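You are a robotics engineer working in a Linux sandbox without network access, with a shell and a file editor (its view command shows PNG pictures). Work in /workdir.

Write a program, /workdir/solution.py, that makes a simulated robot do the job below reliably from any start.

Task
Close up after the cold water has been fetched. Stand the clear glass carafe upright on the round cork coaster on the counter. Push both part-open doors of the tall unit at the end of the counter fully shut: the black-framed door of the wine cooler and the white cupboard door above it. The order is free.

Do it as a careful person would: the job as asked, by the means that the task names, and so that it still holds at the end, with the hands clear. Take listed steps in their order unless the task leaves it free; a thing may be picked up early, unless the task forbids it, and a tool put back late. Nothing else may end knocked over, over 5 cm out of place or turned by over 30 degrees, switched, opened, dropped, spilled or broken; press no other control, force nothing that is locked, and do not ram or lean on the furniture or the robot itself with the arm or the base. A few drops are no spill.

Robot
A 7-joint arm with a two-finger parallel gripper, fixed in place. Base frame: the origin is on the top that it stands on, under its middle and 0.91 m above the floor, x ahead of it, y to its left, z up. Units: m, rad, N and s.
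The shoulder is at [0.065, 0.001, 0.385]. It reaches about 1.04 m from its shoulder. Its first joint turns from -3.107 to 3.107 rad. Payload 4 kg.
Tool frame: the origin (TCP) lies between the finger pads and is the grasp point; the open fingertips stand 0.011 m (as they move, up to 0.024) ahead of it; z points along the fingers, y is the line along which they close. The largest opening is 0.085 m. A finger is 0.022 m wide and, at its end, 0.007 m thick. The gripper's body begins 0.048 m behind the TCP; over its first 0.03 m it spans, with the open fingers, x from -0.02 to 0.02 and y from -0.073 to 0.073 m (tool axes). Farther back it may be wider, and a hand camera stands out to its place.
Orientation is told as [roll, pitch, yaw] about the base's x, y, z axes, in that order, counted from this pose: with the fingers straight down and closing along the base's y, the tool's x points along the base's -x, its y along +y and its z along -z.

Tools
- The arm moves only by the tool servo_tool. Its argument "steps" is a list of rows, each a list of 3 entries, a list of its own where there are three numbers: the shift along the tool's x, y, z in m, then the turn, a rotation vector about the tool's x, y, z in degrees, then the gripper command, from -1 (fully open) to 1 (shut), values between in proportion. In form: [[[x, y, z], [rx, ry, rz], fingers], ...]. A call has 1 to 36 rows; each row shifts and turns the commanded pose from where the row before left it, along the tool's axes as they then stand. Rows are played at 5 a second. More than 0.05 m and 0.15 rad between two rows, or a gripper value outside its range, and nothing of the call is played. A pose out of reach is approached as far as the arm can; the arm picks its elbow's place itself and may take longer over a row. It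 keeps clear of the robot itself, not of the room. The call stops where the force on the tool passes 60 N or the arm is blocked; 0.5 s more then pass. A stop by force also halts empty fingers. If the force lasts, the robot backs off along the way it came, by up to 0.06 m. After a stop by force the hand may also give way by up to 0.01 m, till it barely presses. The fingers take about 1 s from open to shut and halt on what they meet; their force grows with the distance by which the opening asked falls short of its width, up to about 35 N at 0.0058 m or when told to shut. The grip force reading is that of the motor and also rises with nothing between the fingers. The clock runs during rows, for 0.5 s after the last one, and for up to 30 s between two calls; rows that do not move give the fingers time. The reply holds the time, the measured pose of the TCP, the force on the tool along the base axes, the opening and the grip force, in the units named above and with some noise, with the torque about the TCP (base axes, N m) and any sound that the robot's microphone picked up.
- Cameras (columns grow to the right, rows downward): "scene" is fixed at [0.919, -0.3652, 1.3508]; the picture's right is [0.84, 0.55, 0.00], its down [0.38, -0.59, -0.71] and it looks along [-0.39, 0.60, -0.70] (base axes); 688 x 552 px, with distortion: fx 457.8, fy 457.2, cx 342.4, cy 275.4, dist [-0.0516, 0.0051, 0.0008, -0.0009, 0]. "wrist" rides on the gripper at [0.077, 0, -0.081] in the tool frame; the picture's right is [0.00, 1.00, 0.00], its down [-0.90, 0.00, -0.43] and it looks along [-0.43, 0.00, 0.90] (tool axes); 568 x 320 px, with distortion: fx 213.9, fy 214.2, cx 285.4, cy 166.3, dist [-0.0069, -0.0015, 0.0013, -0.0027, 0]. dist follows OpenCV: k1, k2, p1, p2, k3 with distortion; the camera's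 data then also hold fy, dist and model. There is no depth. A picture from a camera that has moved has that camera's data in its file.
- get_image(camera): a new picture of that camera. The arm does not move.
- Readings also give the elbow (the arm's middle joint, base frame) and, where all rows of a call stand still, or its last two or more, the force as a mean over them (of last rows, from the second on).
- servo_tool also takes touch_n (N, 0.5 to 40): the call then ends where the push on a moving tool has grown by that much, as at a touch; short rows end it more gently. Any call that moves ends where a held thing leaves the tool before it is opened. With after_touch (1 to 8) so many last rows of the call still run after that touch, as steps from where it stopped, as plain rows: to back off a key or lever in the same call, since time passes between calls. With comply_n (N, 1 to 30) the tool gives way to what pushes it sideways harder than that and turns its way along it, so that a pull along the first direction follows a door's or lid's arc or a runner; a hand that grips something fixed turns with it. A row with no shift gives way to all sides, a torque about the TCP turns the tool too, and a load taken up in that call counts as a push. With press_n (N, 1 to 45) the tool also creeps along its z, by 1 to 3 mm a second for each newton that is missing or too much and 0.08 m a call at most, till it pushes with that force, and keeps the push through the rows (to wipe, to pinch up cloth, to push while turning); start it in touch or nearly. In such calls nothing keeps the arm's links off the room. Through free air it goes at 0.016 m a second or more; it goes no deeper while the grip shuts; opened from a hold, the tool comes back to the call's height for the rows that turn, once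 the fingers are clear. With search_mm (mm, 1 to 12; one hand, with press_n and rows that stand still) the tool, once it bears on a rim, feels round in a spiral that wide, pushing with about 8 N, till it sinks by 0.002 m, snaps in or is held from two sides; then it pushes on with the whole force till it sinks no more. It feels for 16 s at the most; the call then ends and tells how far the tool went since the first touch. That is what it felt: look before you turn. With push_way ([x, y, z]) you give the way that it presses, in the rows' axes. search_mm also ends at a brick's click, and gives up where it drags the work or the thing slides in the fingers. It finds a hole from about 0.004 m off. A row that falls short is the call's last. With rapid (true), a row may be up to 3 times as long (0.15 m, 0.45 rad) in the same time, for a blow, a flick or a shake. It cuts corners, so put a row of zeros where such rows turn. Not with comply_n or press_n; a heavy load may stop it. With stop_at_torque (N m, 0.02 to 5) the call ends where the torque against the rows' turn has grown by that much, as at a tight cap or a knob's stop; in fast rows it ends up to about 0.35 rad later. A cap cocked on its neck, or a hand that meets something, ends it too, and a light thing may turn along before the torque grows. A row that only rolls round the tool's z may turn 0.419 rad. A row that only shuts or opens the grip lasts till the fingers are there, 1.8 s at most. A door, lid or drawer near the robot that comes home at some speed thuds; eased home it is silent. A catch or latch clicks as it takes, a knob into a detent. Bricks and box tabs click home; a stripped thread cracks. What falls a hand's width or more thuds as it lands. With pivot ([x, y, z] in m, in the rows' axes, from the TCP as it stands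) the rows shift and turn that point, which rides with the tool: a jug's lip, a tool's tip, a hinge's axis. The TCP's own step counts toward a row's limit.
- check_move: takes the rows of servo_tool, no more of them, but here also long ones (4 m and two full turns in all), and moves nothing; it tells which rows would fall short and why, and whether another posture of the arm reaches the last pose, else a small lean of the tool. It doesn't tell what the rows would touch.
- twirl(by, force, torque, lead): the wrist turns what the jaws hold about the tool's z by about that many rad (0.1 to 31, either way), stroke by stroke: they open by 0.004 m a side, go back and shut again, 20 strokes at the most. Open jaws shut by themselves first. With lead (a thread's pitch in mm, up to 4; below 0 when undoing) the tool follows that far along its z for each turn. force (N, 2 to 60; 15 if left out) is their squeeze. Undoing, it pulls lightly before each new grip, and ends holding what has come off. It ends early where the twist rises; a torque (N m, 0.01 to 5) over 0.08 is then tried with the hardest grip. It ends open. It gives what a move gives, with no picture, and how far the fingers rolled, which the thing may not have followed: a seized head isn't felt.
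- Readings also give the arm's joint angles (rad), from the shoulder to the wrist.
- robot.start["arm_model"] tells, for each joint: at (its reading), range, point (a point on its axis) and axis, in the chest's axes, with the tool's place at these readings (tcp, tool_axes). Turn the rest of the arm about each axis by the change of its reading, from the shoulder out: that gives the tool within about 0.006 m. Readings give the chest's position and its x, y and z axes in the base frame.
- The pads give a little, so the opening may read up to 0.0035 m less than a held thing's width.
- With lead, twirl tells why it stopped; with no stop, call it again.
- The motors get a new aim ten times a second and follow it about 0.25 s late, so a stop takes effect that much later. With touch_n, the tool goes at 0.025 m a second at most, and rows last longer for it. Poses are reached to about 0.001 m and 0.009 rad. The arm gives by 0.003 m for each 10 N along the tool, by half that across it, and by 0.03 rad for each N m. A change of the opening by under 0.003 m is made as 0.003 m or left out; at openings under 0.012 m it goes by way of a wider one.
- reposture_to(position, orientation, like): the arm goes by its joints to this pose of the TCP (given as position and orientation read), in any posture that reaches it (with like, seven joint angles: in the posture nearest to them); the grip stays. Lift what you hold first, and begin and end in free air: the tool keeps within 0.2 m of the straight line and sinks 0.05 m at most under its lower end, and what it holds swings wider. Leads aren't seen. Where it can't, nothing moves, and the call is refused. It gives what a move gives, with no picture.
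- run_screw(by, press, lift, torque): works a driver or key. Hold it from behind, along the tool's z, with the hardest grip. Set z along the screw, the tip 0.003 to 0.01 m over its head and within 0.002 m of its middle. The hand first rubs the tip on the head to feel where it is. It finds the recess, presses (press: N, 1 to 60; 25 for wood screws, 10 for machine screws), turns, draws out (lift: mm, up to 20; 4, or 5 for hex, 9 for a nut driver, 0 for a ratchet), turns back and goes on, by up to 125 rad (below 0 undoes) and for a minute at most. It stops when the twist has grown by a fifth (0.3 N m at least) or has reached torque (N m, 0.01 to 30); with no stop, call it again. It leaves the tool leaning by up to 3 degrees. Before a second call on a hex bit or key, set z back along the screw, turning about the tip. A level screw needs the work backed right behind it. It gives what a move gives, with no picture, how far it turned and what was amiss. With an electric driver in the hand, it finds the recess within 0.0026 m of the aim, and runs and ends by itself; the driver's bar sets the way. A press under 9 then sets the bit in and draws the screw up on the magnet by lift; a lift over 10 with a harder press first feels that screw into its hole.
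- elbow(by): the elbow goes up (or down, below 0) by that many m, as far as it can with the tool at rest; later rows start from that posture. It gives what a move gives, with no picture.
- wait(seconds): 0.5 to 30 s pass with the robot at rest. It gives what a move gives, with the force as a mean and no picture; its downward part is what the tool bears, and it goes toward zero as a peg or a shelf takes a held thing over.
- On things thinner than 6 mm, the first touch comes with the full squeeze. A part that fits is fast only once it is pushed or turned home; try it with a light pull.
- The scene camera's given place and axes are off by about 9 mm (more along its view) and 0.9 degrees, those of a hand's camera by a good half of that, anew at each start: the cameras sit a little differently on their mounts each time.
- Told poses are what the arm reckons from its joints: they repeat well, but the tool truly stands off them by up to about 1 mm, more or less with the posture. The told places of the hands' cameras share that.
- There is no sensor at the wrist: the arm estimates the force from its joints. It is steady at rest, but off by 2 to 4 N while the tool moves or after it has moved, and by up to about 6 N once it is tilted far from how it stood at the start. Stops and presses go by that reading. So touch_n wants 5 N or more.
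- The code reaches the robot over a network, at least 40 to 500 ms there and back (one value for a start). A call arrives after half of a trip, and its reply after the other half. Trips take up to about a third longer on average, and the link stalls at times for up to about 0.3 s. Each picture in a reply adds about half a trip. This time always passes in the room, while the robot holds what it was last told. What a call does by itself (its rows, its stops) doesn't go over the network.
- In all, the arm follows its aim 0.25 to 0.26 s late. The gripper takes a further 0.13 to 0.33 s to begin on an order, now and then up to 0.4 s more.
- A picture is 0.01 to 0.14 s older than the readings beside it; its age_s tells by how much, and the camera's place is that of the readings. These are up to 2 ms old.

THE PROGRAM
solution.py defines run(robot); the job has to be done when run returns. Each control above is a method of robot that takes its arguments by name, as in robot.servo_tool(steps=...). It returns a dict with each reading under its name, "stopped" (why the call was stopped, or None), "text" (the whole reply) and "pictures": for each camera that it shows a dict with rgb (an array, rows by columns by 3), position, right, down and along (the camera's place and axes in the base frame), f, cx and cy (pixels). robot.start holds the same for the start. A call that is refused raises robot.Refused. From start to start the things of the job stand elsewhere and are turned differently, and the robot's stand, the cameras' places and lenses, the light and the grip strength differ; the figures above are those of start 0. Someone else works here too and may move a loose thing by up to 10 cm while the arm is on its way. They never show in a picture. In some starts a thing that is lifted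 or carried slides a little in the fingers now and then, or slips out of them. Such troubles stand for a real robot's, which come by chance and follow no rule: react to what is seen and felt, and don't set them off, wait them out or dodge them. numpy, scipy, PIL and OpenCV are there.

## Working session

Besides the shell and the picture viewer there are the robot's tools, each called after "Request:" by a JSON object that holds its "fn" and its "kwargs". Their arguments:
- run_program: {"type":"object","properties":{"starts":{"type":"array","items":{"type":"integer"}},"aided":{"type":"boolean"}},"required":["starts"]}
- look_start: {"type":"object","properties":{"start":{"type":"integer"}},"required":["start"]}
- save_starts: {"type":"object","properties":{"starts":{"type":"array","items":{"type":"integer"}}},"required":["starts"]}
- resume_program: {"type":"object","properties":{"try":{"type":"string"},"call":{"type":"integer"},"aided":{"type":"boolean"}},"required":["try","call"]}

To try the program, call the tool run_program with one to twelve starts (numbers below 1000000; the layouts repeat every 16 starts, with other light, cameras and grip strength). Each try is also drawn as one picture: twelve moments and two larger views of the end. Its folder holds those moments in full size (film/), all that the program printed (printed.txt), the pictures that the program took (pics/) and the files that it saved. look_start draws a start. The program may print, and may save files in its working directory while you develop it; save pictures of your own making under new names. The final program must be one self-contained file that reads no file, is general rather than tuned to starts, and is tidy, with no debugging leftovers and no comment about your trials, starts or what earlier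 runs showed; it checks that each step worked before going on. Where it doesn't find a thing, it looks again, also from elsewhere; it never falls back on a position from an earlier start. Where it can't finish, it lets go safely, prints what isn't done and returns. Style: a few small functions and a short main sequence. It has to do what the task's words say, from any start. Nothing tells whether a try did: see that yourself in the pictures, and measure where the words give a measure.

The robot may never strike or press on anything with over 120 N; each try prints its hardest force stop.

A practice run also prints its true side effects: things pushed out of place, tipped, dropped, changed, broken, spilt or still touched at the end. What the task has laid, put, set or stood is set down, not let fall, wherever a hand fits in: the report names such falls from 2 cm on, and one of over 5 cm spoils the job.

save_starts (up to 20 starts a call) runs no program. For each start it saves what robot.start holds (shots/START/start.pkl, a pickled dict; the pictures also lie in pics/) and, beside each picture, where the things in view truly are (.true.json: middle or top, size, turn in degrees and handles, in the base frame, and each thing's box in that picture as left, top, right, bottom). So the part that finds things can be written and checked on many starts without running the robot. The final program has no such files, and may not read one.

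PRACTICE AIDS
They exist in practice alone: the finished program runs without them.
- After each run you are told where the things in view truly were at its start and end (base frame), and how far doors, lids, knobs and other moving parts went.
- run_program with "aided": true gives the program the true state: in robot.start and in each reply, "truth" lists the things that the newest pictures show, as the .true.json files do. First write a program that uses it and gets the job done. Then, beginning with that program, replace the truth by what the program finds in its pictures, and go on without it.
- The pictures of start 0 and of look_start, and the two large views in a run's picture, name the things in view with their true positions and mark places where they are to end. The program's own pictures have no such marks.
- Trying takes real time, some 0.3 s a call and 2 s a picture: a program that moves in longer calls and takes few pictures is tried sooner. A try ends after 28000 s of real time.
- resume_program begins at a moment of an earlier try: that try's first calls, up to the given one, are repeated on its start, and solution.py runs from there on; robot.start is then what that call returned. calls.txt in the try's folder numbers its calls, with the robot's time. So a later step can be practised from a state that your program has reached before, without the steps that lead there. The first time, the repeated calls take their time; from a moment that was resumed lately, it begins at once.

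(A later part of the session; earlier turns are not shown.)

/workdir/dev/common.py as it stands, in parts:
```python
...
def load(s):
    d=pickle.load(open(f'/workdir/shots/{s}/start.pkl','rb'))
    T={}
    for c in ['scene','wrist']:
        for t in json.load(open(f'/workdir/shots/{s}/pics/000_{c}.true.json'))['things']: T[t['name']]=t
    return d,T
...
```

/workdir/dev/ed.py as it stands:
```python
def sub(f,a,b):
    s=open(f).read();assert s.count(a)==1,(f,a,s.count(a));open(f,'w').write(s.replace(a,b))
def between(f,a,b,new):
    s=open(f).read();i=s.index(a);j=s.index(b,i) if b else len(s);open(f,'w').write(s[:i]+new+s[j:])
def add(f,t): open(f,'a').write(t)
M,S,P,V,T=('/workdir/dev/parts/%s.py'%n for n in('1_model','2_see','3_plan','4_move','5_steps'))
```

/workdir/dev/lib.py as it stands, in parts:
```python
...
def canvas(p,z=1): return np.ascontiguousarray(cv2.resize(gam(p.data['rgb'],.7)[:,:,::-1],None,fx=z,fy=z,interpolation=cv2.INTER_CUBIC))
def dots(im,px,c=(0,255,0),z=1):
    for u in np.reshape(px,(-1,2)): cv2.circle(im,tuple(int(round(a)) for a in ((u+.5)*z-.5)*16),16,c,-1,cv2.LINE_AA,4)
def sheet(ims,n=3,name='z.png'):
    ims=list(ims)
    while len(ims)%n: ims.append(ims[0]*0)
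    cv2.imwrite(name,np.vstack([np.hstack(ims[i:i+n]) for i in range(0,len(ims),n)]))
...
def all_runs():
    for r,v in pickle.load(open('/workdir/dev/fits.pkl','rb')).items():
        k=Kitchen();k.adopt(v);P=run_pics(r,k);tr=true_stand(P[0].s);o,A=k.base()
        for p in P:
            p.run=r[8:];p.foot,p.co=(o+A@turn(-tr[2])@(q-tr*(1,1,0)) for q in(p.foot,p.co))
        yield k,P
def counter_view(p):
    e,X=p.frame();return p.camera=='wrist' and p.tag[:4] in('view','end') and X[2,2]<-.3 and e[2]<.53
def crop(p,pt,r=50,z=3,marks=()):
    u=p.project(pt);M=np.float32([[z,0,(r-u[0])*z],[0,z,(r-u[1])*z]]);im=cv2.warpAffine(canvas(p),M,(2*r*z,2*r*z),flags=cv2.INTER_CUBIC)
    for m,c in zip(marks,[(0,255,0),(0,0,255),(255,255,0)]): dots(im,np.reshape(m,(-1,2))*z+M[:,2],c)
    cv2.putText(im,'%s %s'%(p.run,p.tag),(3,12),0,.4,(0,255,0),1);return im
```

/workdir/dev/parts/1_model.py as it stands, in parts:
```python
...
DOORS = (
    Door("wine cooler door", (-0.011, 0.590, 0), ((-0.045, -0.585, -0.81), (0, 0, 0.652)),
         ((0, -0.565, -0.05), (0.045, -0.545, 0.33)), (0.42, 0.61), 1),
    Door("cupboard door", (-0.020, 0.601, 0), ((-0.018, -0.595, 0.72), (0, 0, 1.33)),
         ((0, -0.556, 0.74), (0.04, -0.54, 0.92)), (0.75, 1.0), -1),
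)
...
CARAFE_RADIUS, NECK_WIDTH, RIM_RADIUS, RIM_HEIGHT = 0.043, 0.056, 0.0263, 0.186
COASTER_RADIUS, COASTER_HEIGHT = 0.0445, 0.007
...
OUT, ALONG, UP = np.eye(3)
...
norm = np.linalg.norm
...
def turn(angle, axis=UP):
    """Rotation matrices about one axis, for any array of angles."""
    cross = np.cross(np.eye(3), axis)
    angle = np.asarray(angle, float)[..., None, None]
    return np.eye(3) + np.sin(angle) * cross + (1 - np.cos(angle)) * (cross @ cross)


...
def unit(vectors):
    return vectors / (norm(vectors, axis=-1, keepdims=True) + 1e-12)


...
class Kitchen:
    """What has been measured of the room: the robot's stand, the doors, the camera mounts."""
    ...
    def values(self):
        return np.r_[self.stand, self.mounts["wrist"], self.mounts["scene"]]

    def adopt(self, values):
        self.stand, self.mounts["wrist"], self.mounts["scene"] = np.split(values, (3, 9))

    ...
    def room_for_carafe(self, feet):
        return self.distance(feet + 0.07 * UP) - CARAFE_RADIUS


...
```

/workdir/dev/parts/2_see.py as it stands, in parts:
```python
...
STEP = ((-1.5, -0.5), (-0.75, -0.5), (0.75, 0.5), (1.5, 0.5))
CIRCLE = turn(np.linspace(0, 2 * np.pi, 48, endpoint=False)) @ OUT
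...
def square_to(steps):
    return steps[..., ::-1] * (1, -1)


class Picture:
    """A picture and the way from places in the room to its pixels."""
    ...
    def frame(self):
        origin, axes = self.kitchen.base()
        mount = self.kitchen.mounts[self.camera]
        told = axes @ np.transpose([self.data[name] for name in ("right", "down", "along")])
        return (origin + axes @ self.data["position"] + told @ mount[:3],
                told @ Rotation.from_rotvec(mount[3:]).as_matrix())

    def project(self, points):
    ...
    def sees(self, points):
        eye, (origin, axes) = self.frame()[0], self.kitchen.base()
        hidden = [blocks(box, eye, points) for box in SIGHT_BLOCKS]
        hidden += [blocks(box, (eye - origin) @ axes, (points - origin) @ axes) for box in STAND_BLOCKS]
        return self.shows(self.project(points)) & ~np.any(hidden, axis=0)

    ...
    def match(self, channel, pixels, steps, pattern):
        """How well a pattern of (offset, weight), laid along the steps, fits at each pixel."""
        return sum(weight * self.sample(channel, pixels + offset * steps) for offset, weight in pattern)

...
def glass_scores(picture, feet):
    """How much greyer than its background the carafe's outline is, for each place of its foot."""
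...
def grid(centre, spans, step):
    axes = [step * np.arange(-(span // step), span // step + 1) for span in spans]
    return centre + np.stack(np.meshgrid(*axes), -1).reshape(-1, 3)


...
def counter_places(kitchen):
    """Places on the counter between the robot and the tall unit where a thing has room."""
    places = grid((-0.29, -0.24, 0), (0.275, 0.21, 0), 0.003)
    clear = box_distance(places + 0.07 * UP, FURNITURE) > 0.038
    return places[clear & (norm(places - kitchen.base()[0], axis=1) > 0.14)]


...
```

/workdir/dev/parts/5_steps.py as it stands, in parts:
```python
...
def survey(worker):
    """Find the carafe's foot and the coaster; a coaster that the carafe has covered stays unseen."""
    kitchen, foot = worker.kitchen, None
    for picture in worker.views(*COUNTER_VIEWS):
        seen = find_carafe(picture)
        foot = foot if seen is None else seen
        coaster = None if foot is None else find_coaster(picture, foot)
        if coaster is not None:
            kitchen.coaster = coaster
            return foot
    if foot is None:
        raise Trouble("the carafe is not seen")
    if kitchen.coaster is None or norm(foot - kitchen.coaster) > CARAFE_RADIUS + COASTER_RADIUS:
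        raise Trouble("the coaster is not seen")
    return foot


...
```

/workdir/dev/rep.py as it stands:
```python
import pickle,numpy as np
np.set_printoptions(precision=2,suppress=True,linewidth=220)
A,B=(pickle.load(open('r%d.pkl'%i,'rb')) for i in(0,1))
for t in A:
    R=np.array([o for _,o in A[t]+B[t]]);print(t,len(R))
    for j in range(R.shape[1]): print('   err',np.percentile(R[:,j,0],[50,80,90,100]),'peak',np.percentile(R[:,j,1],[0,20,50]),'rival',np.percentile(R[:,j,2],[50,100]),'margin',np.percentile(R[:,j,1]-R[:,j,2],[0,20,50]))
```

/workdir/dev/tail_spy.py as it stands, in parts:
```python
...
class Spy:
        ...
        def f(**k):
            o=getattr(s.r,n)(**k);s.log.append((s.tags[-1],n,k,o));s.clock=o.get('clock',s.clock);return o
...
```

Request:
{"fn": "run_program", "kwargs": {"starts": [12,2,3,4,5,6,8]}}

```text
start 12: the program ran to its end; ended at 669 s after 205 calls; force stops 0; side effects: none; picture: runs/017_start12/film.png
truly, at the start (base frame, m): soda carafe middle [-0.14, 0.257, 0.093], turned -13.0 degrees; cork coaster middle [0.102, 0.209, 0.004], turned -141.0 degrees; high cupboard door middle [0.247, 0.737, 1.025], turned to 25.0 degrees (shut 0.0, open 100.0); wine cooler door middle [0.295, 0.751, -0.079], turned to 35.0 degrees (shut 0.0, open 105.0)
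truly, at the end (base frame, m): soda carafe middle [0.103, 0.261, 0.1], turned 23.0 degrees; cork coaster middle [0.101, 0.25, 0.004], turned -141.0 degrees; high cupboard door middle [0.121, 0.713, 1.025], turned to -0.0 degrees (shut 0.0, open 100.0); wine cooler door middle [0.126, 0.706, -0.079], turned to -0.0 degrees (shut 0.0, open 105.0); wine glass middle [-0.265, 0.195, 0.392], turned 90.0 degrees; wine glass middle [-0.265, 0.11, 0.392], turned 90.0 degrees; wine glass middle [-0.265, 0.025, 0.392], turned 90.0 degrees; wine glass middle [-0.36, 0.195, 0.392], turned 90.0 degrees; caddy lid middle [-0.26, 0.15, 0.109], turned 90.0 degrees; wine glass middle [-0.36, 0.11, 0.392], turned 90.0 degrees; wine glass middle [-0.265, 0.195, 0.682], turned 90.0 degrees; caddy lid middle [-0.24, 0.04, 0.109], turned 90.0 degrees
truly, parts that move: high cupboard door turns from 0 (shut) to 100 (open) degrees: 25 at the start, -0 to 25 on the way, -0 at the end; wine cooler door turns from 0 (shut) to 105 (open) degrees: 35 at the start, -0 to 35 on the way, -0 at the end; kettle lid turns from 0 (shut) to 82 (open) degrees: -0 at the start, -0 to -0 on the way, -0 at the end; upper right coffee drawer slides from 0 (shut) to 403 (open) mm: 0 at the start, 0 to 0 on the way, 0 at the end; top capsule drawer slides from 0 (shut) to 120 (open) mm: 0 at the start, 0 to 0 on the way, 0 at the end; kettle switch turns from 0 (shut) to 14 (open) degrees: 0 at the start, 0 to 0 on the way, 0 at the end
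clock 668.9 cpu 124

start 2: the program ran to its end; ended at 322 s after 116 calls; force stops 0; side effects: none; picture: runs/017_start2/film.png
truly, at the start (base frame, m): soda carafe middle [0.037, 0.45, 0.093], turned 125.0 degrees; cork coaster middle [0.255, 0.222, 0.004], turned 42.0 degrees; high cupboard door middle [0.731, 0.382, 1.025], turned to 25.0 degrees (shut 0.0, open 100.0); wine cooler door middle [0.775, 0.358, -0.079], turned to 35.0 degrees (shut 0.0, open 105.0)
truly, at the end (base frame, m): soda carafe middle [0.249, 0.219, 0.1], turned 108.0 degrees; cork coaster middle [0.255, 0.222, 0.004], turned 42.0 degrees; high cupboard door middle [0.625, 0.454, 1.025], turned to -0.0 degrees (shut 0.0, open 100.0); wine cooler door middle [0.623, 0.446, -0.079], turned to -0.0 degrees (shut 0.0, open 105.0); wine glass middle [-0.014, 0.361, 0.392], turned 45.0 degrees; wine glass middle [-0.074, 0.301, 0.392], turned 45.0 degrees; wine glass middle [-0.134, 0.24, 0.392], turned 45.0 degrees; wine glass middle [-0.081, 0.428, 0.392], turned 45.0 degrees; wine glass middle [-0.141, 0.368, 0.392], turned 45.0 degrees; wine glass middle [-0.014, 0.361, 0.682], turned 45.0 degrees; wine glass middle [-0.202, 0.308, 0.392], turned 45.0 degrees; latte glass middle [-0.212, 0.156, 0.512], turned 45.0 degrees; wine glass middle [-0.074, 0.301, 0.682], turned 45.0 degrees
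truly, parts that move: high cupboard door turns from 0 (shut) to 100 (open) degrees: 25 at the start, -0 to 25 on the way, -0 at the end; wine cooler door turns from 0 (shut) to 105 (open) degrees: 35 at the start, -0 to 35 on the way, -0 at the end
clock 322.1 cpu 63

start 3: the program ran to its end; ended at 345 s after 123 calls; force stops 0; side effects: none; picture: runs/017_start3/film.png
truly, at the start (base frame, m): soda carafe middle [0.074, 0.429, 0.093], turned -122.0 degrees; cork coaster middle [0.199, 0.078, 0.004], turned 26.0 degrees; high cupboard door middle [0.731, 0.382, 1.025], turned to 25.0 degrees (shut 0.0, open 100.0); wine cooler door middle [0.775, 0.358, -0.079], turned to 35.0 degrees (shut 0.0, open 105.0)
truly, at the end (base frame, m): soda carafe middle [0.201, 0.078, 0.1], turned -133.0 degrees; cork coaster middle [0.199, 0.078, 0.004], turned 26.0 degrees; high cupboard door middle [0.625, 0.454, 1.025], turned to -0.0 degrees (shut 0.0, open 100.0); wine cooler door middle [0.623, 0.446, -0.079], turned to 0.0 degrees (shut 0.0, open 105.0); wine glass middle [-0.014, 0.361, 0.392], turned 45.0 degrees; wine glass middle [-0.074, 0.301, 0.392], turned 45.0 degrees; wine glass middle [-0.134, 0.24, 0.392], turned 45.0 degrees; wine glass middle [-0.081, 0.428, 0.392], turned 45.0 degrees; wine glass middle [-0.141, 0.368, 0.392], turned 45.0 degrees; caddy lid middle [-0.098, 0.298, 0.109], turned 45.0 degrees; caddy lid middle [-0.035, 0.39, 0.109], turned 45.0 degrees
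truly, parts that move: high cupboard door turns from 0 (shut) to 100 (open) degrees: 25 at the start, -0 to 25 on the way, -0 at the end; wine cooler door turns from 0 (shut) to 105 (open) degrees: 35 at the start, -0 to 35 on the way, 0 at the end; kettle switch turns from 0 (shut) to 14 (open) degrees: 0 at the start, 0 to 0 on the way, 0 at the end
clock 344.3 cpu 67

start 4: the program ran to its end; ended at 335 s after 111 calls; force stops 0; side effects: none; picture: runs/017_start4/film.png
truly, at the start (base frame, m): soda carafe middle [0.344, -0.228, 0.093], turned -9.0 degrees; cork coaster middle [0.147, -0.243, 0.004], turned 115.0 degrees; high cupboard door middle [0.382, -0.731, 1.025], turned to 25.0 degrees (shut 0.0, open 100.0); wine cooler door middle [0.358, -0.775, -0.079], turned to 35.0 degrees (shut 0.0, open 105.0); wine glass middle [0.361, 0.014, 0.392], turned -45.0 degrees; wine glass middle [0.301, 0.074, 0.392], turned -45.0 degrees; wine glass middle [0.361, 0.014, 0.682], turned -45.0 degrees; wine glass middle [0.428, 0.081, 0.392], turned -45.0 degrees; wine glass middle [0.301, 0.074, 0.682], turned -45.0 degrees; wine glass middle [0.24, 0.134, 0.392], turned -45.0 degrees; wine glass middle [0.368, 0.141, 0.392], turned -45.0 degrees; wine glass middle [0.428, 0.081, 0.682], turned -45.0 degrees; wine glass middle [0.24, 0.134, 0.682], turned -45.0 degrees; wine glass middle [0.368, 0.141, 0.682], turned -45.0 degrees; wine glass middle [0.308, 0.202, 0.392], turned -45.0 degrees; wine glass middle [0.423, -0.468, 0.826], turned -44.0 degrees
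truly, at the end (base frame, m): soda carafe middle [0.149, -0.247, 0.1], turned -87.0 degrees; cork coaster middle [0.147, -0.243, 0.004], turned 115.0 degrees; high cupboard door middle [0.454, -0.625, 1.025], turned to -0.0 degrees (shut 0.0, open 100.0); wine cooler door middle [0.446, -0.623, -0.079], turned to -0.0 degrees (shut 0.0, open 105.0); wine glass middle [0.361, 0.014, 0.392], turned -45.0 degrees; wine glass middle [0.301, 0.074, 0.392], turned -45.0 degrees; wine glass middle [0.24, 0.134, 0.392], turned -45.0 degrees; wine glass middle [0.428, 0.081, 0.392], turned -45.0 degrees; wine glass middle [0.368, 0.141, 0.392], turned -45.0 degrees; wine glass middle [0.361, 0.014, 0.682], turned -45.0 degrees; caddy lid middle [0.385, 0.103, 0.109], turned -45.0 degrees; wine glass middle [0.301, 0.074, 0.682], turned -45.0 degrees; latte glass middle [0.156, 0.212, 0.512], turned -45.0 degrees
truly, parts that move: high cupboard door turns from 0 (shut) to 100 (open) degrees: 25 at the start, -0 to 25 on the way, -0 at the end; wine cooler door turns from 0 (shut) to 105 (open) degrees: 35 at the start, -0 to 35 on the way, -0 at the end
clock 335.1 cpu 63

start 5: the program ran to its end; ended at 344 s after 117 calls; force stops 0; side effects: none; picture: runs/017_start5/film.png
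truly, at the start (base frame, m): soda carafe middle [-0.176, 0.41, 0.093], turned -117.0 degrees; cork coaster middle [0.024, 0.26, 0.004], turned -65.0 degrees; high cupboard door middle [0.247, 0.787, 1.025], turned to 25.0 degrees (shut 0.0, open 100.0); wine cooler door middle [0.295, 0.801, -0.079], turned to 35.0 degrees (shut 0.0, open 105.0)
truly, at the end (base frame, m): soda carafe middle [0.028, 0.263, 0.1], turned -60.0 degrees; cork coaster middle [0.024, 0.26, 0.004], turned -65.0 degrees; high cupboard door middle [0.121, 0.763, 1.025], turned to -0.0 degrees (shut 0.0, open 100.0); wine cooler door middle [0.126, 0.756, -0.079], turned to -0.0 degrees (shut 0.0, open 105.0); wine glass middle [-0.265, 0.245, 0.392], turned 90.0 degrees; wine glass middle [-0.265, 0.16, 0.392], turned 90.0 degrees; wine glass middle [-0.265, 0.075, 0.392], turned 90.0 degrees; wine glass middle [-0.36, 0.245, 0.392], turned 90.0 degrees; wine glass middle [-0.36, 0.16, 0.392], turned 90.0 degrees
truly, parts that move: high cupboard door turns from 0 (shut) to 100 (open) degrees: 25 at the start, -0 to 25 on the way, -0 at the end; wine cooler door turns from 0 (shut) to 105 (open) degrees: 35 at the start, -0 to 35 on the way, -0 at the end
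clock 344.1 cpu 66

start 6: the program ran to its end; ended at 377 s after 120 calls; force stops 0; side effects: none; picture: runs/017_start6/film.png
truly, at the start (base frame, m): soda carafe middle [0.456, -0.083, 0.093], turned -46.0 degrees; cork coaster middle [0.209, -0.262, 0.004], turned 137.0 degrees; high cupboard door middle [0.382, -0.731, 1.025], turned to 25.0 degrees (shut 0.0, open 100.0); wine cooler door middle [0.358, -0.775, -0.079], turned to 35.0 degrees (shut 0.0, open 105.0); red wine bottle middle [0.446, -0.345, 0.412], turned -41.0 degrees; wine glass middle [0.361, 0.014, 0.392], turned -45.0 degrees; wine glass middle [0.301, 0.074, 0.392], turned -45.0 degrees; wine glass middle [0.361, 0.014, 0.682], turned -45.0 degrees; wine glass middle [0.428, 0.081, 0.392], turned -45.0 degrees; white wine bottle middle [0.516, -0.414, 0.412], turned -35.0 degrees; white wine bottle middle [0.58, -0.346, 0.412], turned -39.0 degrees; wine glass middle [0.301, 0.074, 0.682], turned -45.0 degrees; wine glass middle [0.24, 0.134, 0.392], turned -45.0 degrees; wine glass middle [0.368, 0.141, 0.392], turned -45.0 degrees; wine glass middle [0.428, 0.081, 0.682], turned -45.0 degrees; wine glass middle [0.424, -0.342, 0.826], turned -55.0 degrees
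truly, at the end (base frame, m): soda carafe middle [0.208, -0.265, 0.1], turned -46.0 degrees; cork coaster middle [0.209, -0.262, 0.004], turned 137.0 degrees; high cupboard door middle [0.454, -0.625, 1.025], turned to -0.0 degrees (shut 0.0, open 100.0); wine cooler door middle [0.446, -0.623, -0.079], turned to -0.0 degrees (shut 0.0, open 105.0); wine glass middle [0.361, 0.014, 0.392], turned -45.0 degrees; wine glass middle [0.301, 0.074, 0.392], turned -45.0 degrees; wine glass middle [0.24, 0.134, 0.392], turned -45.0 degrees; wine glass middle [0.428, 0.081, 0.392], turned -45.0 degrees; wine glass middle [0.368, 0.141, 0.392], turned -45.0 degrees; wine glass middle [0.361, 0.014, 0.682], turned -45.0 degrees
truly, parts that move: high cupboard door turns from 0 (shut) to 100 (open) degrees: 25 at the start, -0 to 25 on the way, -0 at the end; wine cooler door turns from 0 (shut) to 105 (open) degrees: 35 at the start, -0 to 35 on the way, -0 at the end
clock 376.1 cpu 62

start 8: the program ran to its end; ended at 507 s after 161 calls; force stops 0; side effects: none; picture: runs/017_start8/film.png
truly, at the start (base frame, m): soda carafe middle [0.069, 0.268, 0.093], turned -45.0 degrees; cork coaster middle [0.323, 0.166, 0.004], turned -49.0 degrees; high cupboard door middle [0.731, 0.382, 1.025], turned to 25.0 degrees (shut 0.0, open 100.0); wine cooler door middle [0.775, 0.358, -0.079], turned to 35.0 degrees (shut 0.0, open 105.0)
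truly, at the end (base frame, m): soda carafe middle [0.323, 0.162, 0.1], turned -49.0 degrees; cork coaster middle [0.323, 0.166, 0.004], turned -49.0 degrees; high cupboard door middle [0.625, 0.454, 1.025], turned to -0.0 degrees (shut 0.0, open 100.0); wine cooler door middle [0.623, 0.446, -0.079], turned to -0.0 degrees (shut 0.0, open 105.0); wine glass middle [-0.014, 0.361, 0.392], turned 45.0 degrees; wine glass middle [-0.074, 0.301, 0.392], turned 45.0 degrees; wine glass middle [-0.134, 0.24, 0.392], turned 45.0 degrees; wine glass middle [-0.081, 0.428, 0.392], turned 45.0 degrees; wine glass middle [-0.141, 0.368, 0.392], turned 45.0 degrees; wine glass middle [-0.202, 0.308, 0.392], turned 45.0 degrees; wine glass middle [-0.014, 0.361, 0.682], turned 45.0 degrees
truly, parts that move: high cupboard door turns from 0 (shut) to 100 (open) degrees: 25 at the start, -0 to 25 on the way, -0 at the end; wine cooler door turns from 0 (shut) to 105 (open) degrees: 35 at the start, -0 to 35 on the way, -0 at the end; kettle switch turns from 0 (shut) to 14 (open) degrees: 0 at the start, 0 to 0 on the way, 0 at the end; kettle lid turns from 0 (shut) to 82 (open) degrees: -0 at the start, -0 to -0 on the way, -0 at the end; upper middle coffee drawer slides from 0 (shut) to 403 (open) mm: 0 at the start, 0 to 0 on the way, 0 at the end
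! grip the carafe is not where it was seen
clock 506.4 cpu 96
```

```bash
cd /workdir/dev; OMP_NUM_THREADS=1 python notes.py 017
```

```text
017_start12 L12 n204 r184 st[2 0 -4] d24.9 r48 d34.6 d24.9 r66 home4 r86 home3 r66 C[-3 2 0]0.82 o[0 -1]0.61 r346(21s) r97 draw_coaster r32 C[2 1 0]0.78 o[-1 41]0.70 r149 P[-1 0 -2]1.02 P[-1 0 -1]0.81 let_go r117 C[243  3  7]0.93 o0.24? r139(6s) C[243  3  7]1.02 o0.24? r341(5s) C[243  3  7]1.11 o0.20? | end [-242  49  -7] minroom 0.008 grip t669
017_start2 L2 n188 r41 st[1 -1 4] d24.6 r58 d33.9 d24.6 r44 home-1 r37 home-1 r109 C[0 1 0]0.92 o[2 -2]0.68 r261(4s) P[2 2 4]0.68 P[2 4 6]0.80 let_go r33 C[313 -14  7]0.99 o0.31? r26 C[313 -15  7]1.05 o0.23? r79 C[291 -23  7]0.48? o0.28? | end [-315  8  -7] minroom 0.002 carry t322
017_start3 L3 n206 r55 st[2 -1 4] d25.2 r69 d33.8 d25.2 r88 home0 r74 home-1 r72 C[-1 0 0]1.01 o[3 -1]0.62 r119 P[1 0 4]0.60 P[1 0 2]0.69 let_go r45 C[144 -46  0]0.84 o[2 0]0.72 r39 P[146 -43 -2]0.94 P[146 -42  0]0.92 let_go r18 C[331 -163  7]0.62 o0.18? r23 C[337 -159  7]0.70 o0.12? r22 C[336 -158  7]1.05 o0.12? | end [-336 161  -7] minroom 0.005 carry t344
017_start4 L4 n139 r68 st[1 0 2] d24.6 r41 d33.9 d24.6 r109 home1 r90 home1 r84 C[3 1 0]0.91 o[2 -1]0.85 r197(7s) P[3 3 -4]0.83 P[3 1 -1]1.08 let_go r24 C[152 -126  7]1.11 o0.29? r47 C[151 -126  7]1.08 o0.38? r41 C[152 -125  7]1.19 o0.11? | end [-150 129  -7] minroom 0.010 press_home t335
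017_start5 L5 n199 r106 st[1 0 1] d24.7 r50 d34.3 d24.7 r49 home1 r63 home1 r121 C[1 0 0]0.67 o[2 1]0.55 r210 P[0 1 -1]0.80 P[0 1 0]0.90 let_go r109 C[204 -147  7]0.93 o0.18? r19 C[203 -147  7]0.97 o0.16? r23(5s) C[204 -148  7]0.88 o0.20? | end [-200 150  -7] minroom 0.009 press_home t344
017_start6 L6 n196 r55 st[0 -1 1] d24.7 r77 d34.1 d24.7 r109 home0 r162 home0 r87 C[-2 2 0]0.95 o[1 1]0.61 r172 P[-2 -1 -2]0.80 r5 P[1 0 3]0.80 P[0 0 2]0.85 let_go r17 C[304 -46  7]1.47 o0.25? r18 C[304 -46  7]1.23 o0.28? r25 C[304 -46  7]1.15 o0.32? | end [-301  48  -7] minroom 0.008 press_home t376
017_start8 L8 n171 r69 st[2 1 6] d24.8 r52 d33.3 d24.8 r106 home-1 r74 home-1 r34 C[-5 -1 0]0.91 o[4 -3]0.73 r139 P[2 0 3]1.00 P[-22 -8 -2]0.59 <<grip: the carafe is not where it was seen>> let_go r41 C[-2 -2 0]0.76 o[4 -3]0.74 r228 P[-3 -2 -4]1.01 P[-1 -2 1]1.03 let_go r65 C[19 75 0]0.92 o[2 -3]0.77 r36 P[20 76 1]1.44 P[20 76 -1]1.31 let_go r41 C[254 103  7]1.03 o0.26? r11 C[254 104  7]1.05 o0.21? r37 C[254 104  7]1.23 o0.25? | end [-252 -108  -7] minroom 0.011 press_home t506
```

```bash
cd /workdir/dev; rm -f z.png; cat >> lib.py <<'E'
def found(r):
    """(name, picture with the kitchen as it then was, best place, score, value) for each finder call of a run"""
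    r='/workdir/runs/'+r;st,log=pickle.load(open(r+'/log.pkl','rb'));N=pickle.load(open(r+'/notes.pkl','rb'));co=None;foot=None
    for i,clock,v,name,val in N:
        if name=='score': pl,sc=val
        if name in('find_carafe','pinpoint_carafe','find_coaster'):
            k=Kitchen();k.adopt(v);k.angles={d:0 for d in DOORS};k.coaster=co
            gap=[x['finger_gap'] for *_,x in log[:i] if 'finger_gap' in x][-1];d=[x for _,n,_,x in log[:i] if n=='get_image'][-1]
            p=Picture(k,'wrist',d['pictures']['wrist'],gap);p.run=r[14:];p.tag=name[-7:]+' %.2f'%sc;p.i=i
            if val is not None:
                if name=='find_coaster': co=val
                else: foot=val
            p.foot=foot;yield name,p,pl,sc,val
E
cat > x.py <<'E'
from lib import *
ims=[]
for r in sorted(glob.glob('../runs/01[67]_*')):
    for name,p,pl,sc,val in found(r[8:]):
        if (name=='find_coaster' and .295<sc<.45) or (name!='find_coaster' and sc<.68):
            im=canvas(p);dots(im,p.project(pl+(COASTER_RADIUS*CIRCLE[::3] if name=='find_coaster' else RIM_HEIGHT*UP+RIM_RADIUS*CIRCLE[::3])),(0,0,255));cv2.putText(im,p.run+' '+p.tag,(5,20),0,.6,(0,255,0),2);ims.append(im)
sheet(ims,3)
E
OMP_NUM_THREADS=1 python x.py
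```

```text
(no output)
```

View /workdir/dev/z.png

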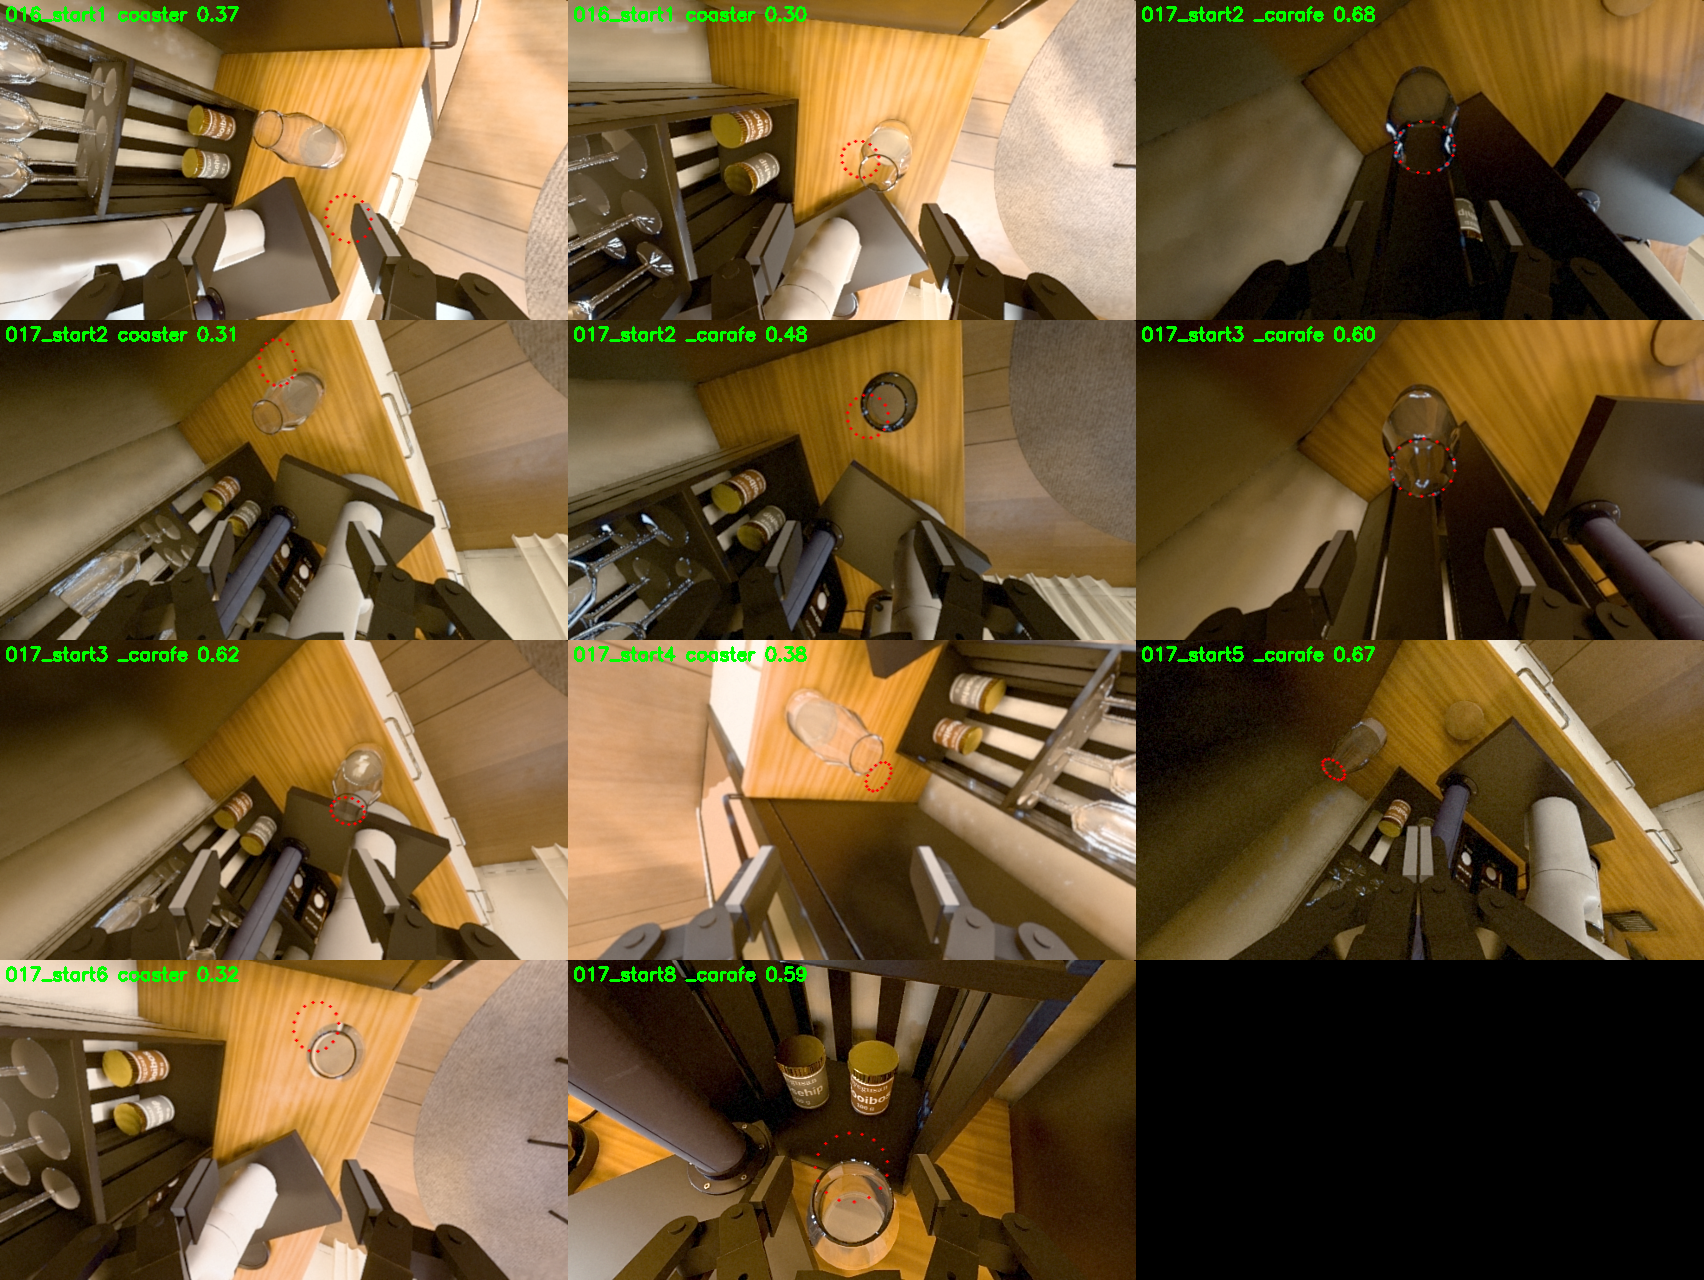

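```bash
cd /workdir/dev; cat > mkpics.py <<'E'
from lib import *
import re,os
# all wrist pictures with the true carafe/coaster places, in each run's fitted frame
out=[]
def keep(p,kind,foot,co): out.append(dict(run=p.run,kind=kind,v=p.kitchen.values(),data=p.data,gap=p.opening,foot=foot,co=co))
for k,P in all_runs():
    n=0
    for p in P:
        if p.camera!='wrist' or p.tilt>2: continue
        n+=p.tag=='down'
        if counter_view(p) and p.tag!='view1': keep(p,'end' if norm(p.foot-p.co)<.02 else 'view',p.foot,p.co)
        elif p.tag=='hover' or (p.tag=='down' and n%2) or (p.tag=='left' and p.run!='009_start1'): keep(p,'close',p.foot,p.co)
for r in sorted(glob.glob('../runs/*/notes.pkl')):
    L=list(found(r[8:-10]));C=[(p.i,pl,sc) for n,p,pl,sc,v in L if n!='find_coaster'];co=None
    st,log=pickle.load(open(r[:-9]+'log.pkl','rb'));ep=np.cumsum([t=='carry' for t,*_ in log])
    for j,(n,p,pl,sc,v) in enumerate(L):
        if n=='find_coaster': continue
        same=[(a,b) for i,a,b in C if ep[i-1]==ep[p.i-1]];foot=max(same,key=lambda a:a[1])[0]
        if j+1<len(L) and L[j+1][0]=='find_coaster' and L[j+1][3]>.45: co=L[j+1][2]
        if co is not None: keep(p,'close' if n[0]=='p' else 'end' if norm(foot-co)<.02 else 'view',foot,co)
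pickle.dump(out,open('pics.pkl','wb'));print(len(out))
E
cat >> lib.py <<'E'
def all_pics():
    for d in pickle.load(open('/workdir/dev/pics.pkl','rb')):
        k=Kitchen();k.adopt(d['v']);k.angles={x:0 for x in DOORS};k.coaster=d['co'];p=Picture(k,'wrist',d['data'],d['gap']);p.run,p.tag,p.foot,p.co=d['run'],d['kind'],d['foot'],d['co'];yield p
def chunks(f,G): return np.concatenate([f(g) for g in np.array_split(G,len(G)//2000+1)],-1)
E
cat > t_sil.py <<'E'
from lib import *
from itertools import islice
def glass2(picture, feet):
    heights = np.r_[np.linspace(0.003, 0.115, 8), 0.138, 0.16, RIM_HEIGHT]
    radii = np.interp(heights, (0.115, 0.16), (CARAFE_RADIUS, RIM_RADIUS))
    toward = picture.frame()[0] - feet
    aside, above = norm(toward[:, :2], axis=1, keepdims=True), toward[:, 2:]
    scales = (above - 0.09) / (above - heights)
    rays = unit(CIRCLE * (1 + 2 * aside / above * OUT)[:, None])
    along, across = (aside * (1 - scales))[:, None] * rays.transpose(2, 0, 1)[:2, ..., None]
    chords = (scales * radii)[:, None] ** 2 - across ** 2
    reach = np.max((along + np.sqrt(abs(chords))) * (chords > 0), axis=-1, keepdims=True)
    points = feet[:, None] + 0.09 * UP + reach * rays @ turn(-np.arctan2(toward[:, 1], toward[:, 0]))
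    pixels = picture.project(points)
    inward = 2 * square_to(unit(np.roll(pixels, -1, 1) - np.roll(pixels, 1, 1)))
    glass2.px=pixels
    return np.mean(np.tanh(picture.match("grey", pixels, inward, STEP) / 0.1) * picture.sees(points), axis=1)
if __name__=='__main__':
  R={}
  for p in islice(all_pics(),int(sys.argv[1]),None,2):
    if p.tag=='close': G=grid(p.foot*(1,1,0)+(.001,.001,.003),(.04,.04,.006),.002);far=.012
    else: G=counter_places(p.kitchen);G=G[p.kitchen.room_for_carafe(G)>-.01];G[norm(G-p.co,axis=1)<.0445]+=.007*UP;far=.025
    d=norm((G-p.foot)[:,:2],axis=1);r,g,g2=(chunks(partial(f,p),G) for f in(rim_scores,glass_scores,glass2));o=[]
    for S in (r+.7*g,r+.7*g2,r+.5*g2,r+g2,r+.7*np.maximum(g,0)):
        b=S.argmax();o.append((d[b]*1000,S[d<.007].max(),S[d>far].max()))
    R.setdefault(p.tag,[]).append((p.run,o))
  pickle.dump(R,open('r%s.pkl'%sys.argv[1],'wb'))
E
export OMP_NUM_THREADS=1; python mkpics.py; rm -f z.png; python - <<'E'
from t_sil import *
ims=[]
for p in list(all_pics())[-64::3][:20]:
    s=glass2(p,p.foot[None])[0];p.tag+=' %.2f %.2f'%(s,glass_scores(p,p.foot[None])[0]);ims.append(crop(p,p.foot+.1*UP,r=80,z=2,marks=[glass2.px]))
sheet(ims,5)
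E
```

```text
183
```

View /workdir/dev/z.png

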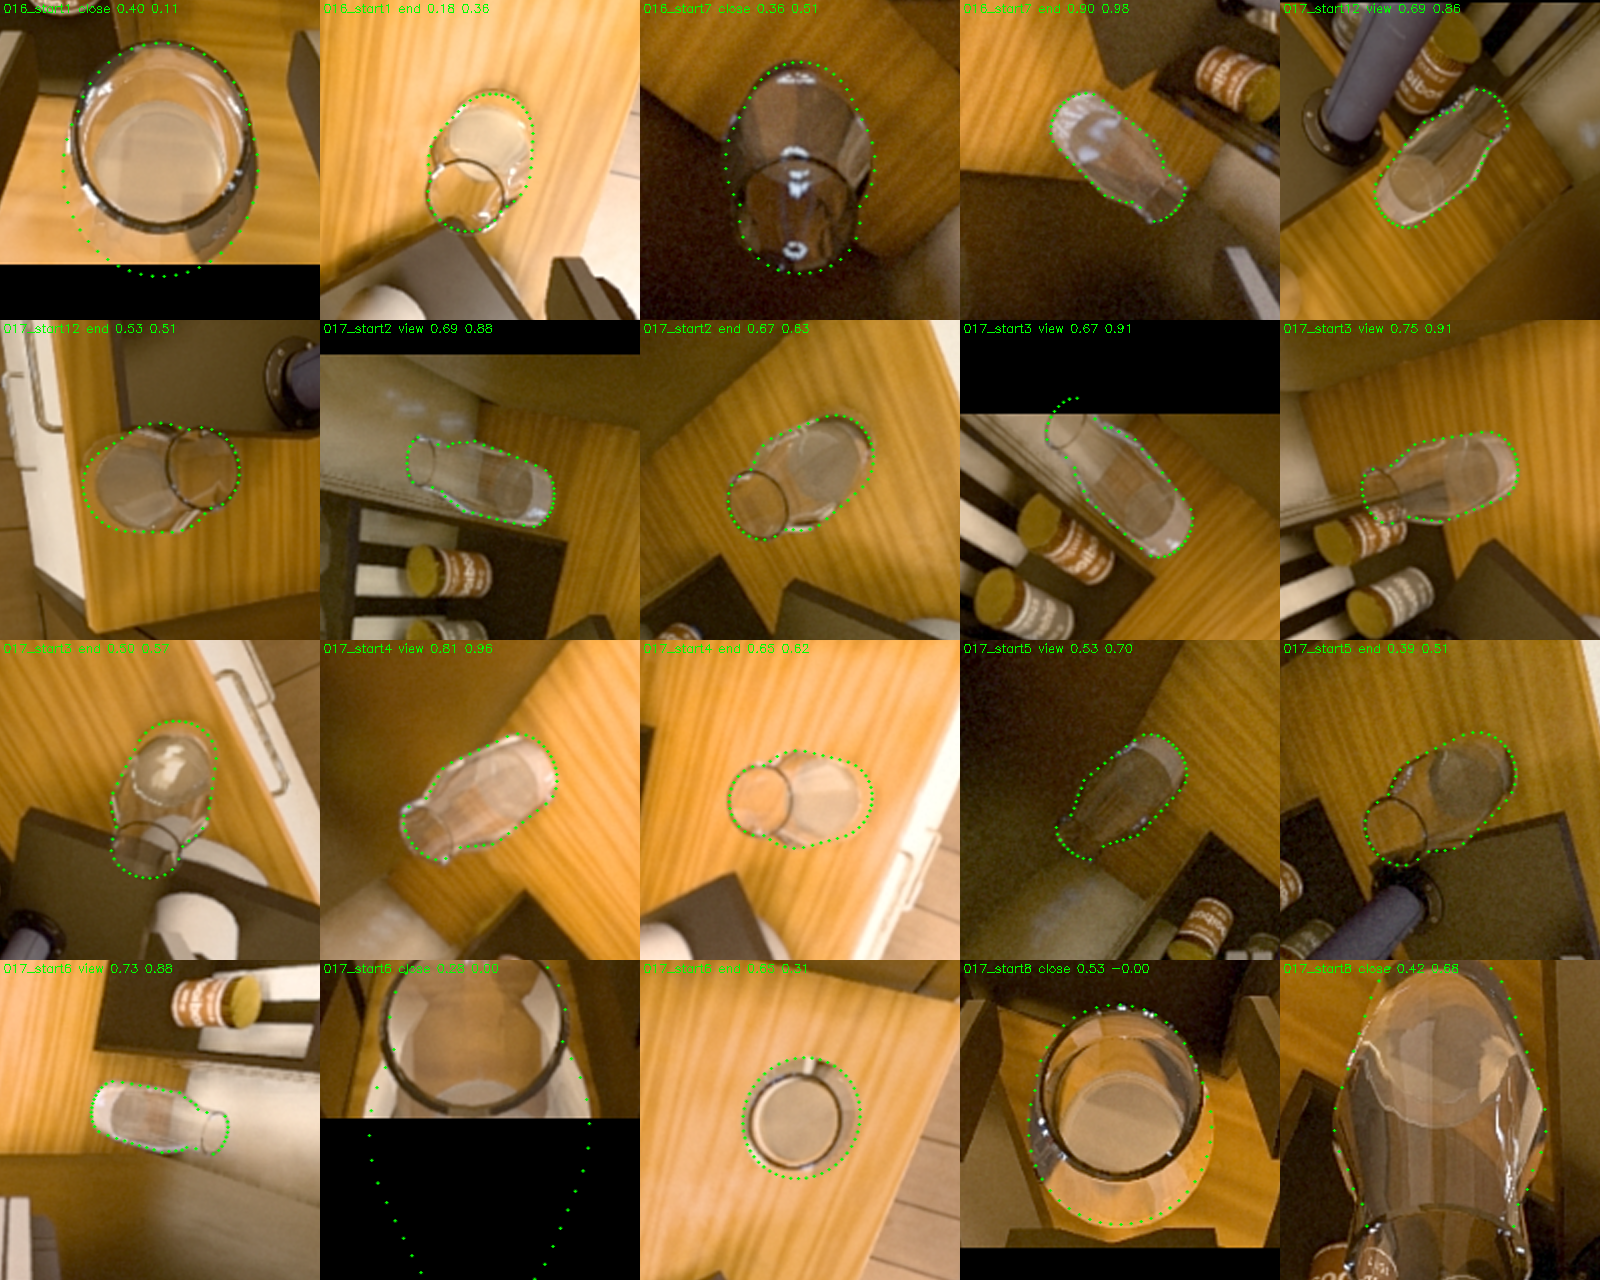

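```bash
cd /workdir/dev; python - <<'E'
from ed import *
f='t_sil.py'
sub(f,'def glass2(picture, feet):','def glass2(picture, feet, sh=.115, R=.043, top=.16, rim=1,w=2):')
sub(f,'np.r_[np.linspace(0.003, 0.115, 8), 0.138, 0.16, RIM_HEIGHT]','np.r_[np.linspace(0.003, sh, 8), (sh+top)/2, top, RIM_HEIGHT]')
sub(f,'(0.115, 0.16), (CARAFE_RADIUS, RIM_RADIUS)','(sh, top), (R, .0278)')
sub(f,'''    reach = np.max((along + np.sqrt(abs(chords))) * (chords > 0), axis=-1, keepdims=True)
''','''    rr=(along + np.sqrt(abs(chords))) * (chords > 0);reach = np.max(rr, axis=-1, keepdims=True);use=(rr[...,-1]<reach[...,0])|bool(rim)
''')
sub(f,'inward = 2 *','inward = w *')
sub(f,'return np.mean(np.tanh(picture.match("grey", pixels, inward, STEP) / 0.1) * picture.sees(points), axis=1)','return np.sum(np.tanh(picture.match("grey", pixels, inward, STEP) / 0.1) * picture.sees(points)*use, axis=1)/np.maximum(use.sum(1),30)')
E
OMP_NUM_THREADS=1 python - <<'E'
from t_sil import *
P=list(all_pics());tags=np.array([p.tag for p in P])
for kw in [dict(),dict(rim=0),dict(sh=.105),dict(sh=.11),dict(R=.042),dict(R=.042,sh=.11),dict(R=.041),dict(top=.165,sh=.11),dict(top=.155),dict(w=1.5),dict(w=3)]:
    s=np.array([glass2(p,grid(p.foot,(.002,.002,0),.001),**kw).max() for p in P]);print(kw,*[(t,np.percentile(s[tags==t],[0,20,50])) for t in('view','end','close')])
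E
```

```text
{} ('view', array([0.316, 0.62 , 0.707])) ('end', array([-0.086,  0.379,  0.621])) ('close', array([0.156, 0.342, 0.526]))
{'rim': 0} ('view', array([0.389, 0.71 , 0.806])) ('end', array([-0.103,  0.507,  0.672])) ('close', array([0.061, 0.319, 0.599]))
{'sh': 0.105} ('view', array([0.396, 0.559, 0.68 ])) ('end', array([-0.051,  0.388,  0.637])) ('close', array([0.16 , 0.337, 0.489]))
{'sh': 0.11} ('view', array([0.347, 0.603, 0.696])) ('end', array([-0.095,  0.382,  0.627])) ('close', array([0.16 , 0.34 , 0.505]))
{'R': 0.042} ('view', array([0.346, 0.619, 0.711])) ('end', array([-0.04 ,  0.379,  0.636])) ('close', array([0.16 , 0.344, 0.499]))
{'R': 0.042, 'sh': 0.11} ('view', array([0.409, 0.589, 0.688])) ('end', array([0.006, 0.387, 0.645])) ('close', array([0.16 , 0.337, 0.479]))
{'R': 0.041} ('view', array([0.406, 0.575, 0.697])) ('end', array([0.033, 0.419, 0.643])) ('close', array([0.16 , 0.333, 0.465]))
{'top': 0.165, 'sh': 0.11} ('view', array([0.342, 0.619, 0.696])) ('end', array([-0.095,  0.382,  0.627])) ('close', array([0.16 , 0.345, 0.507]))
{'top': 0.155} ('view', array([0.321, 0.62 , 0.705])) ('end', array([-0.086,  0.379,  0.621])) ('close', array([0.156, 0.339, 0.517]))
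{'w': 1.5} ('view', array([0.281, 0.569, 0.67 ])) ('end', array([-0.036,  0.332,  0.568])) ('close', array([0.132, 0.319, 0.458]))
{'w': 3} ('view', array([0.435, 0.672, 0.765])) ('end', array([-0.113,  0.441,  0.675])) ('close', array([0.201, 0.395, 0.597]))
```

```bash
cd /workdir/dev; python - <<'E'
from ed import *
f='t_sil.py'
sub(f,'r,g,g2=(chunks(partial(f,p),G) for f in(rim_scores,glass_scores,glass2))','r,g,g2,g3=(chunks(partial(f,p),G) for f in(rim_scores,glass_scores,partial(glass2,w=3),partial(glass2,w=3,rim=0)))')
sub(f,'(r+.7*g,r+.7*g2,r+.5*g2,r+g2,r+.7*np.maximum(g,0))','(r+.7*g,r+.7*g2,r+.5*g2,r+.7*g3,r+.5*g3)')
E
export OMP_NUM_THREADS=1; (python t_sil.py 0 >o1 2>&1 & python t_sil.py 1 >o2 2>&1; wait); tail -n 3 o1 o2; python rep.py
```

```text
==> o1 <==

==> o2 <==
view 76
   err [1.89 4.04 4.61 9.95] peak [0.64 0.75 0.84] rival [0.4  0.61] margin [0.19 0.31 0.42]
   err [ 2.03  4.08  4.83 11.96] peak [0.49 0.69 0.77] rival [0.38 0.54] margin [0.08 0.26 0.4 ]
   err [ 2.03  4.08  4.72 11.96] peak [0.36 0.54 0.63] rival [0.32 0.43] margin [0.04 0.2  0.32]
   err [ 2.    4.05  4.72 11.96] peak [0.59 0.78 0.86] rival [0.42 0.6 ] margin [0.12 0.31 0.43]
   err [ 1.94  4.04  4.72 11.96] peak [0.44 0.61 0.69] rival [0.34 0.48] margin [0.07 0.25 0.35]
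close 68
   err [ 1.41  1.41  3.16 24.7 ] peak [0.49 0.75 0.92] rival [0.48 0.71] margin [-0.08  0.29  0.42]
   err [1.41 3.16 3.16 5.1 ] peak [0.65 0.77 0.94] rival [0.45 0.77] margin [0.19 0.35 0.45]
   err [1.41 3.16 3.16 5.83] peak [0.59 0.7  0.84] rival [0.39 0.67] margin [0.19 0.32 0.44]
   err [1.41 2.46 3.16 5.1 ] peak [0.65 0.84 0.99] rival [0.53 0.77] margin [0.16 0.32 0.4 ]
   err [1.41 3.16 3.16 5.1 ] peak [0.62 0.74 0.87] rival [0.43 0.67] margin [0.19 0.32 0.4 ]
end 39
   err [ 1.4   1.98  4.13 23.21] peak [0.47 0.69 0.86] rival [0.38 0.59] margin [0.07 0.32 0.51]
   err [ 1.4   1.98  2.97 19.15] peak [0.33 0.67 0.86] rival [0.35 0.49] margin [0.1  0.33 0.51]
   err [1.4  1.84 2.29 8.13] peak [0.38 0.56 0.75] rival [0.29 0.42] margin [0.16 0.26 0.49]
   err [ 1.4   1.98  2.97 19.15] peak [0.29 0.76 0.95] rival [0.4  0.62] margin [0.06 0.36 0.52]
   err [1.4  1.84 2.29 8.13] peak [0.35 0.64 0.8 ] rival [0.32 0.46] margin [0.16 0.3  0.46]
```

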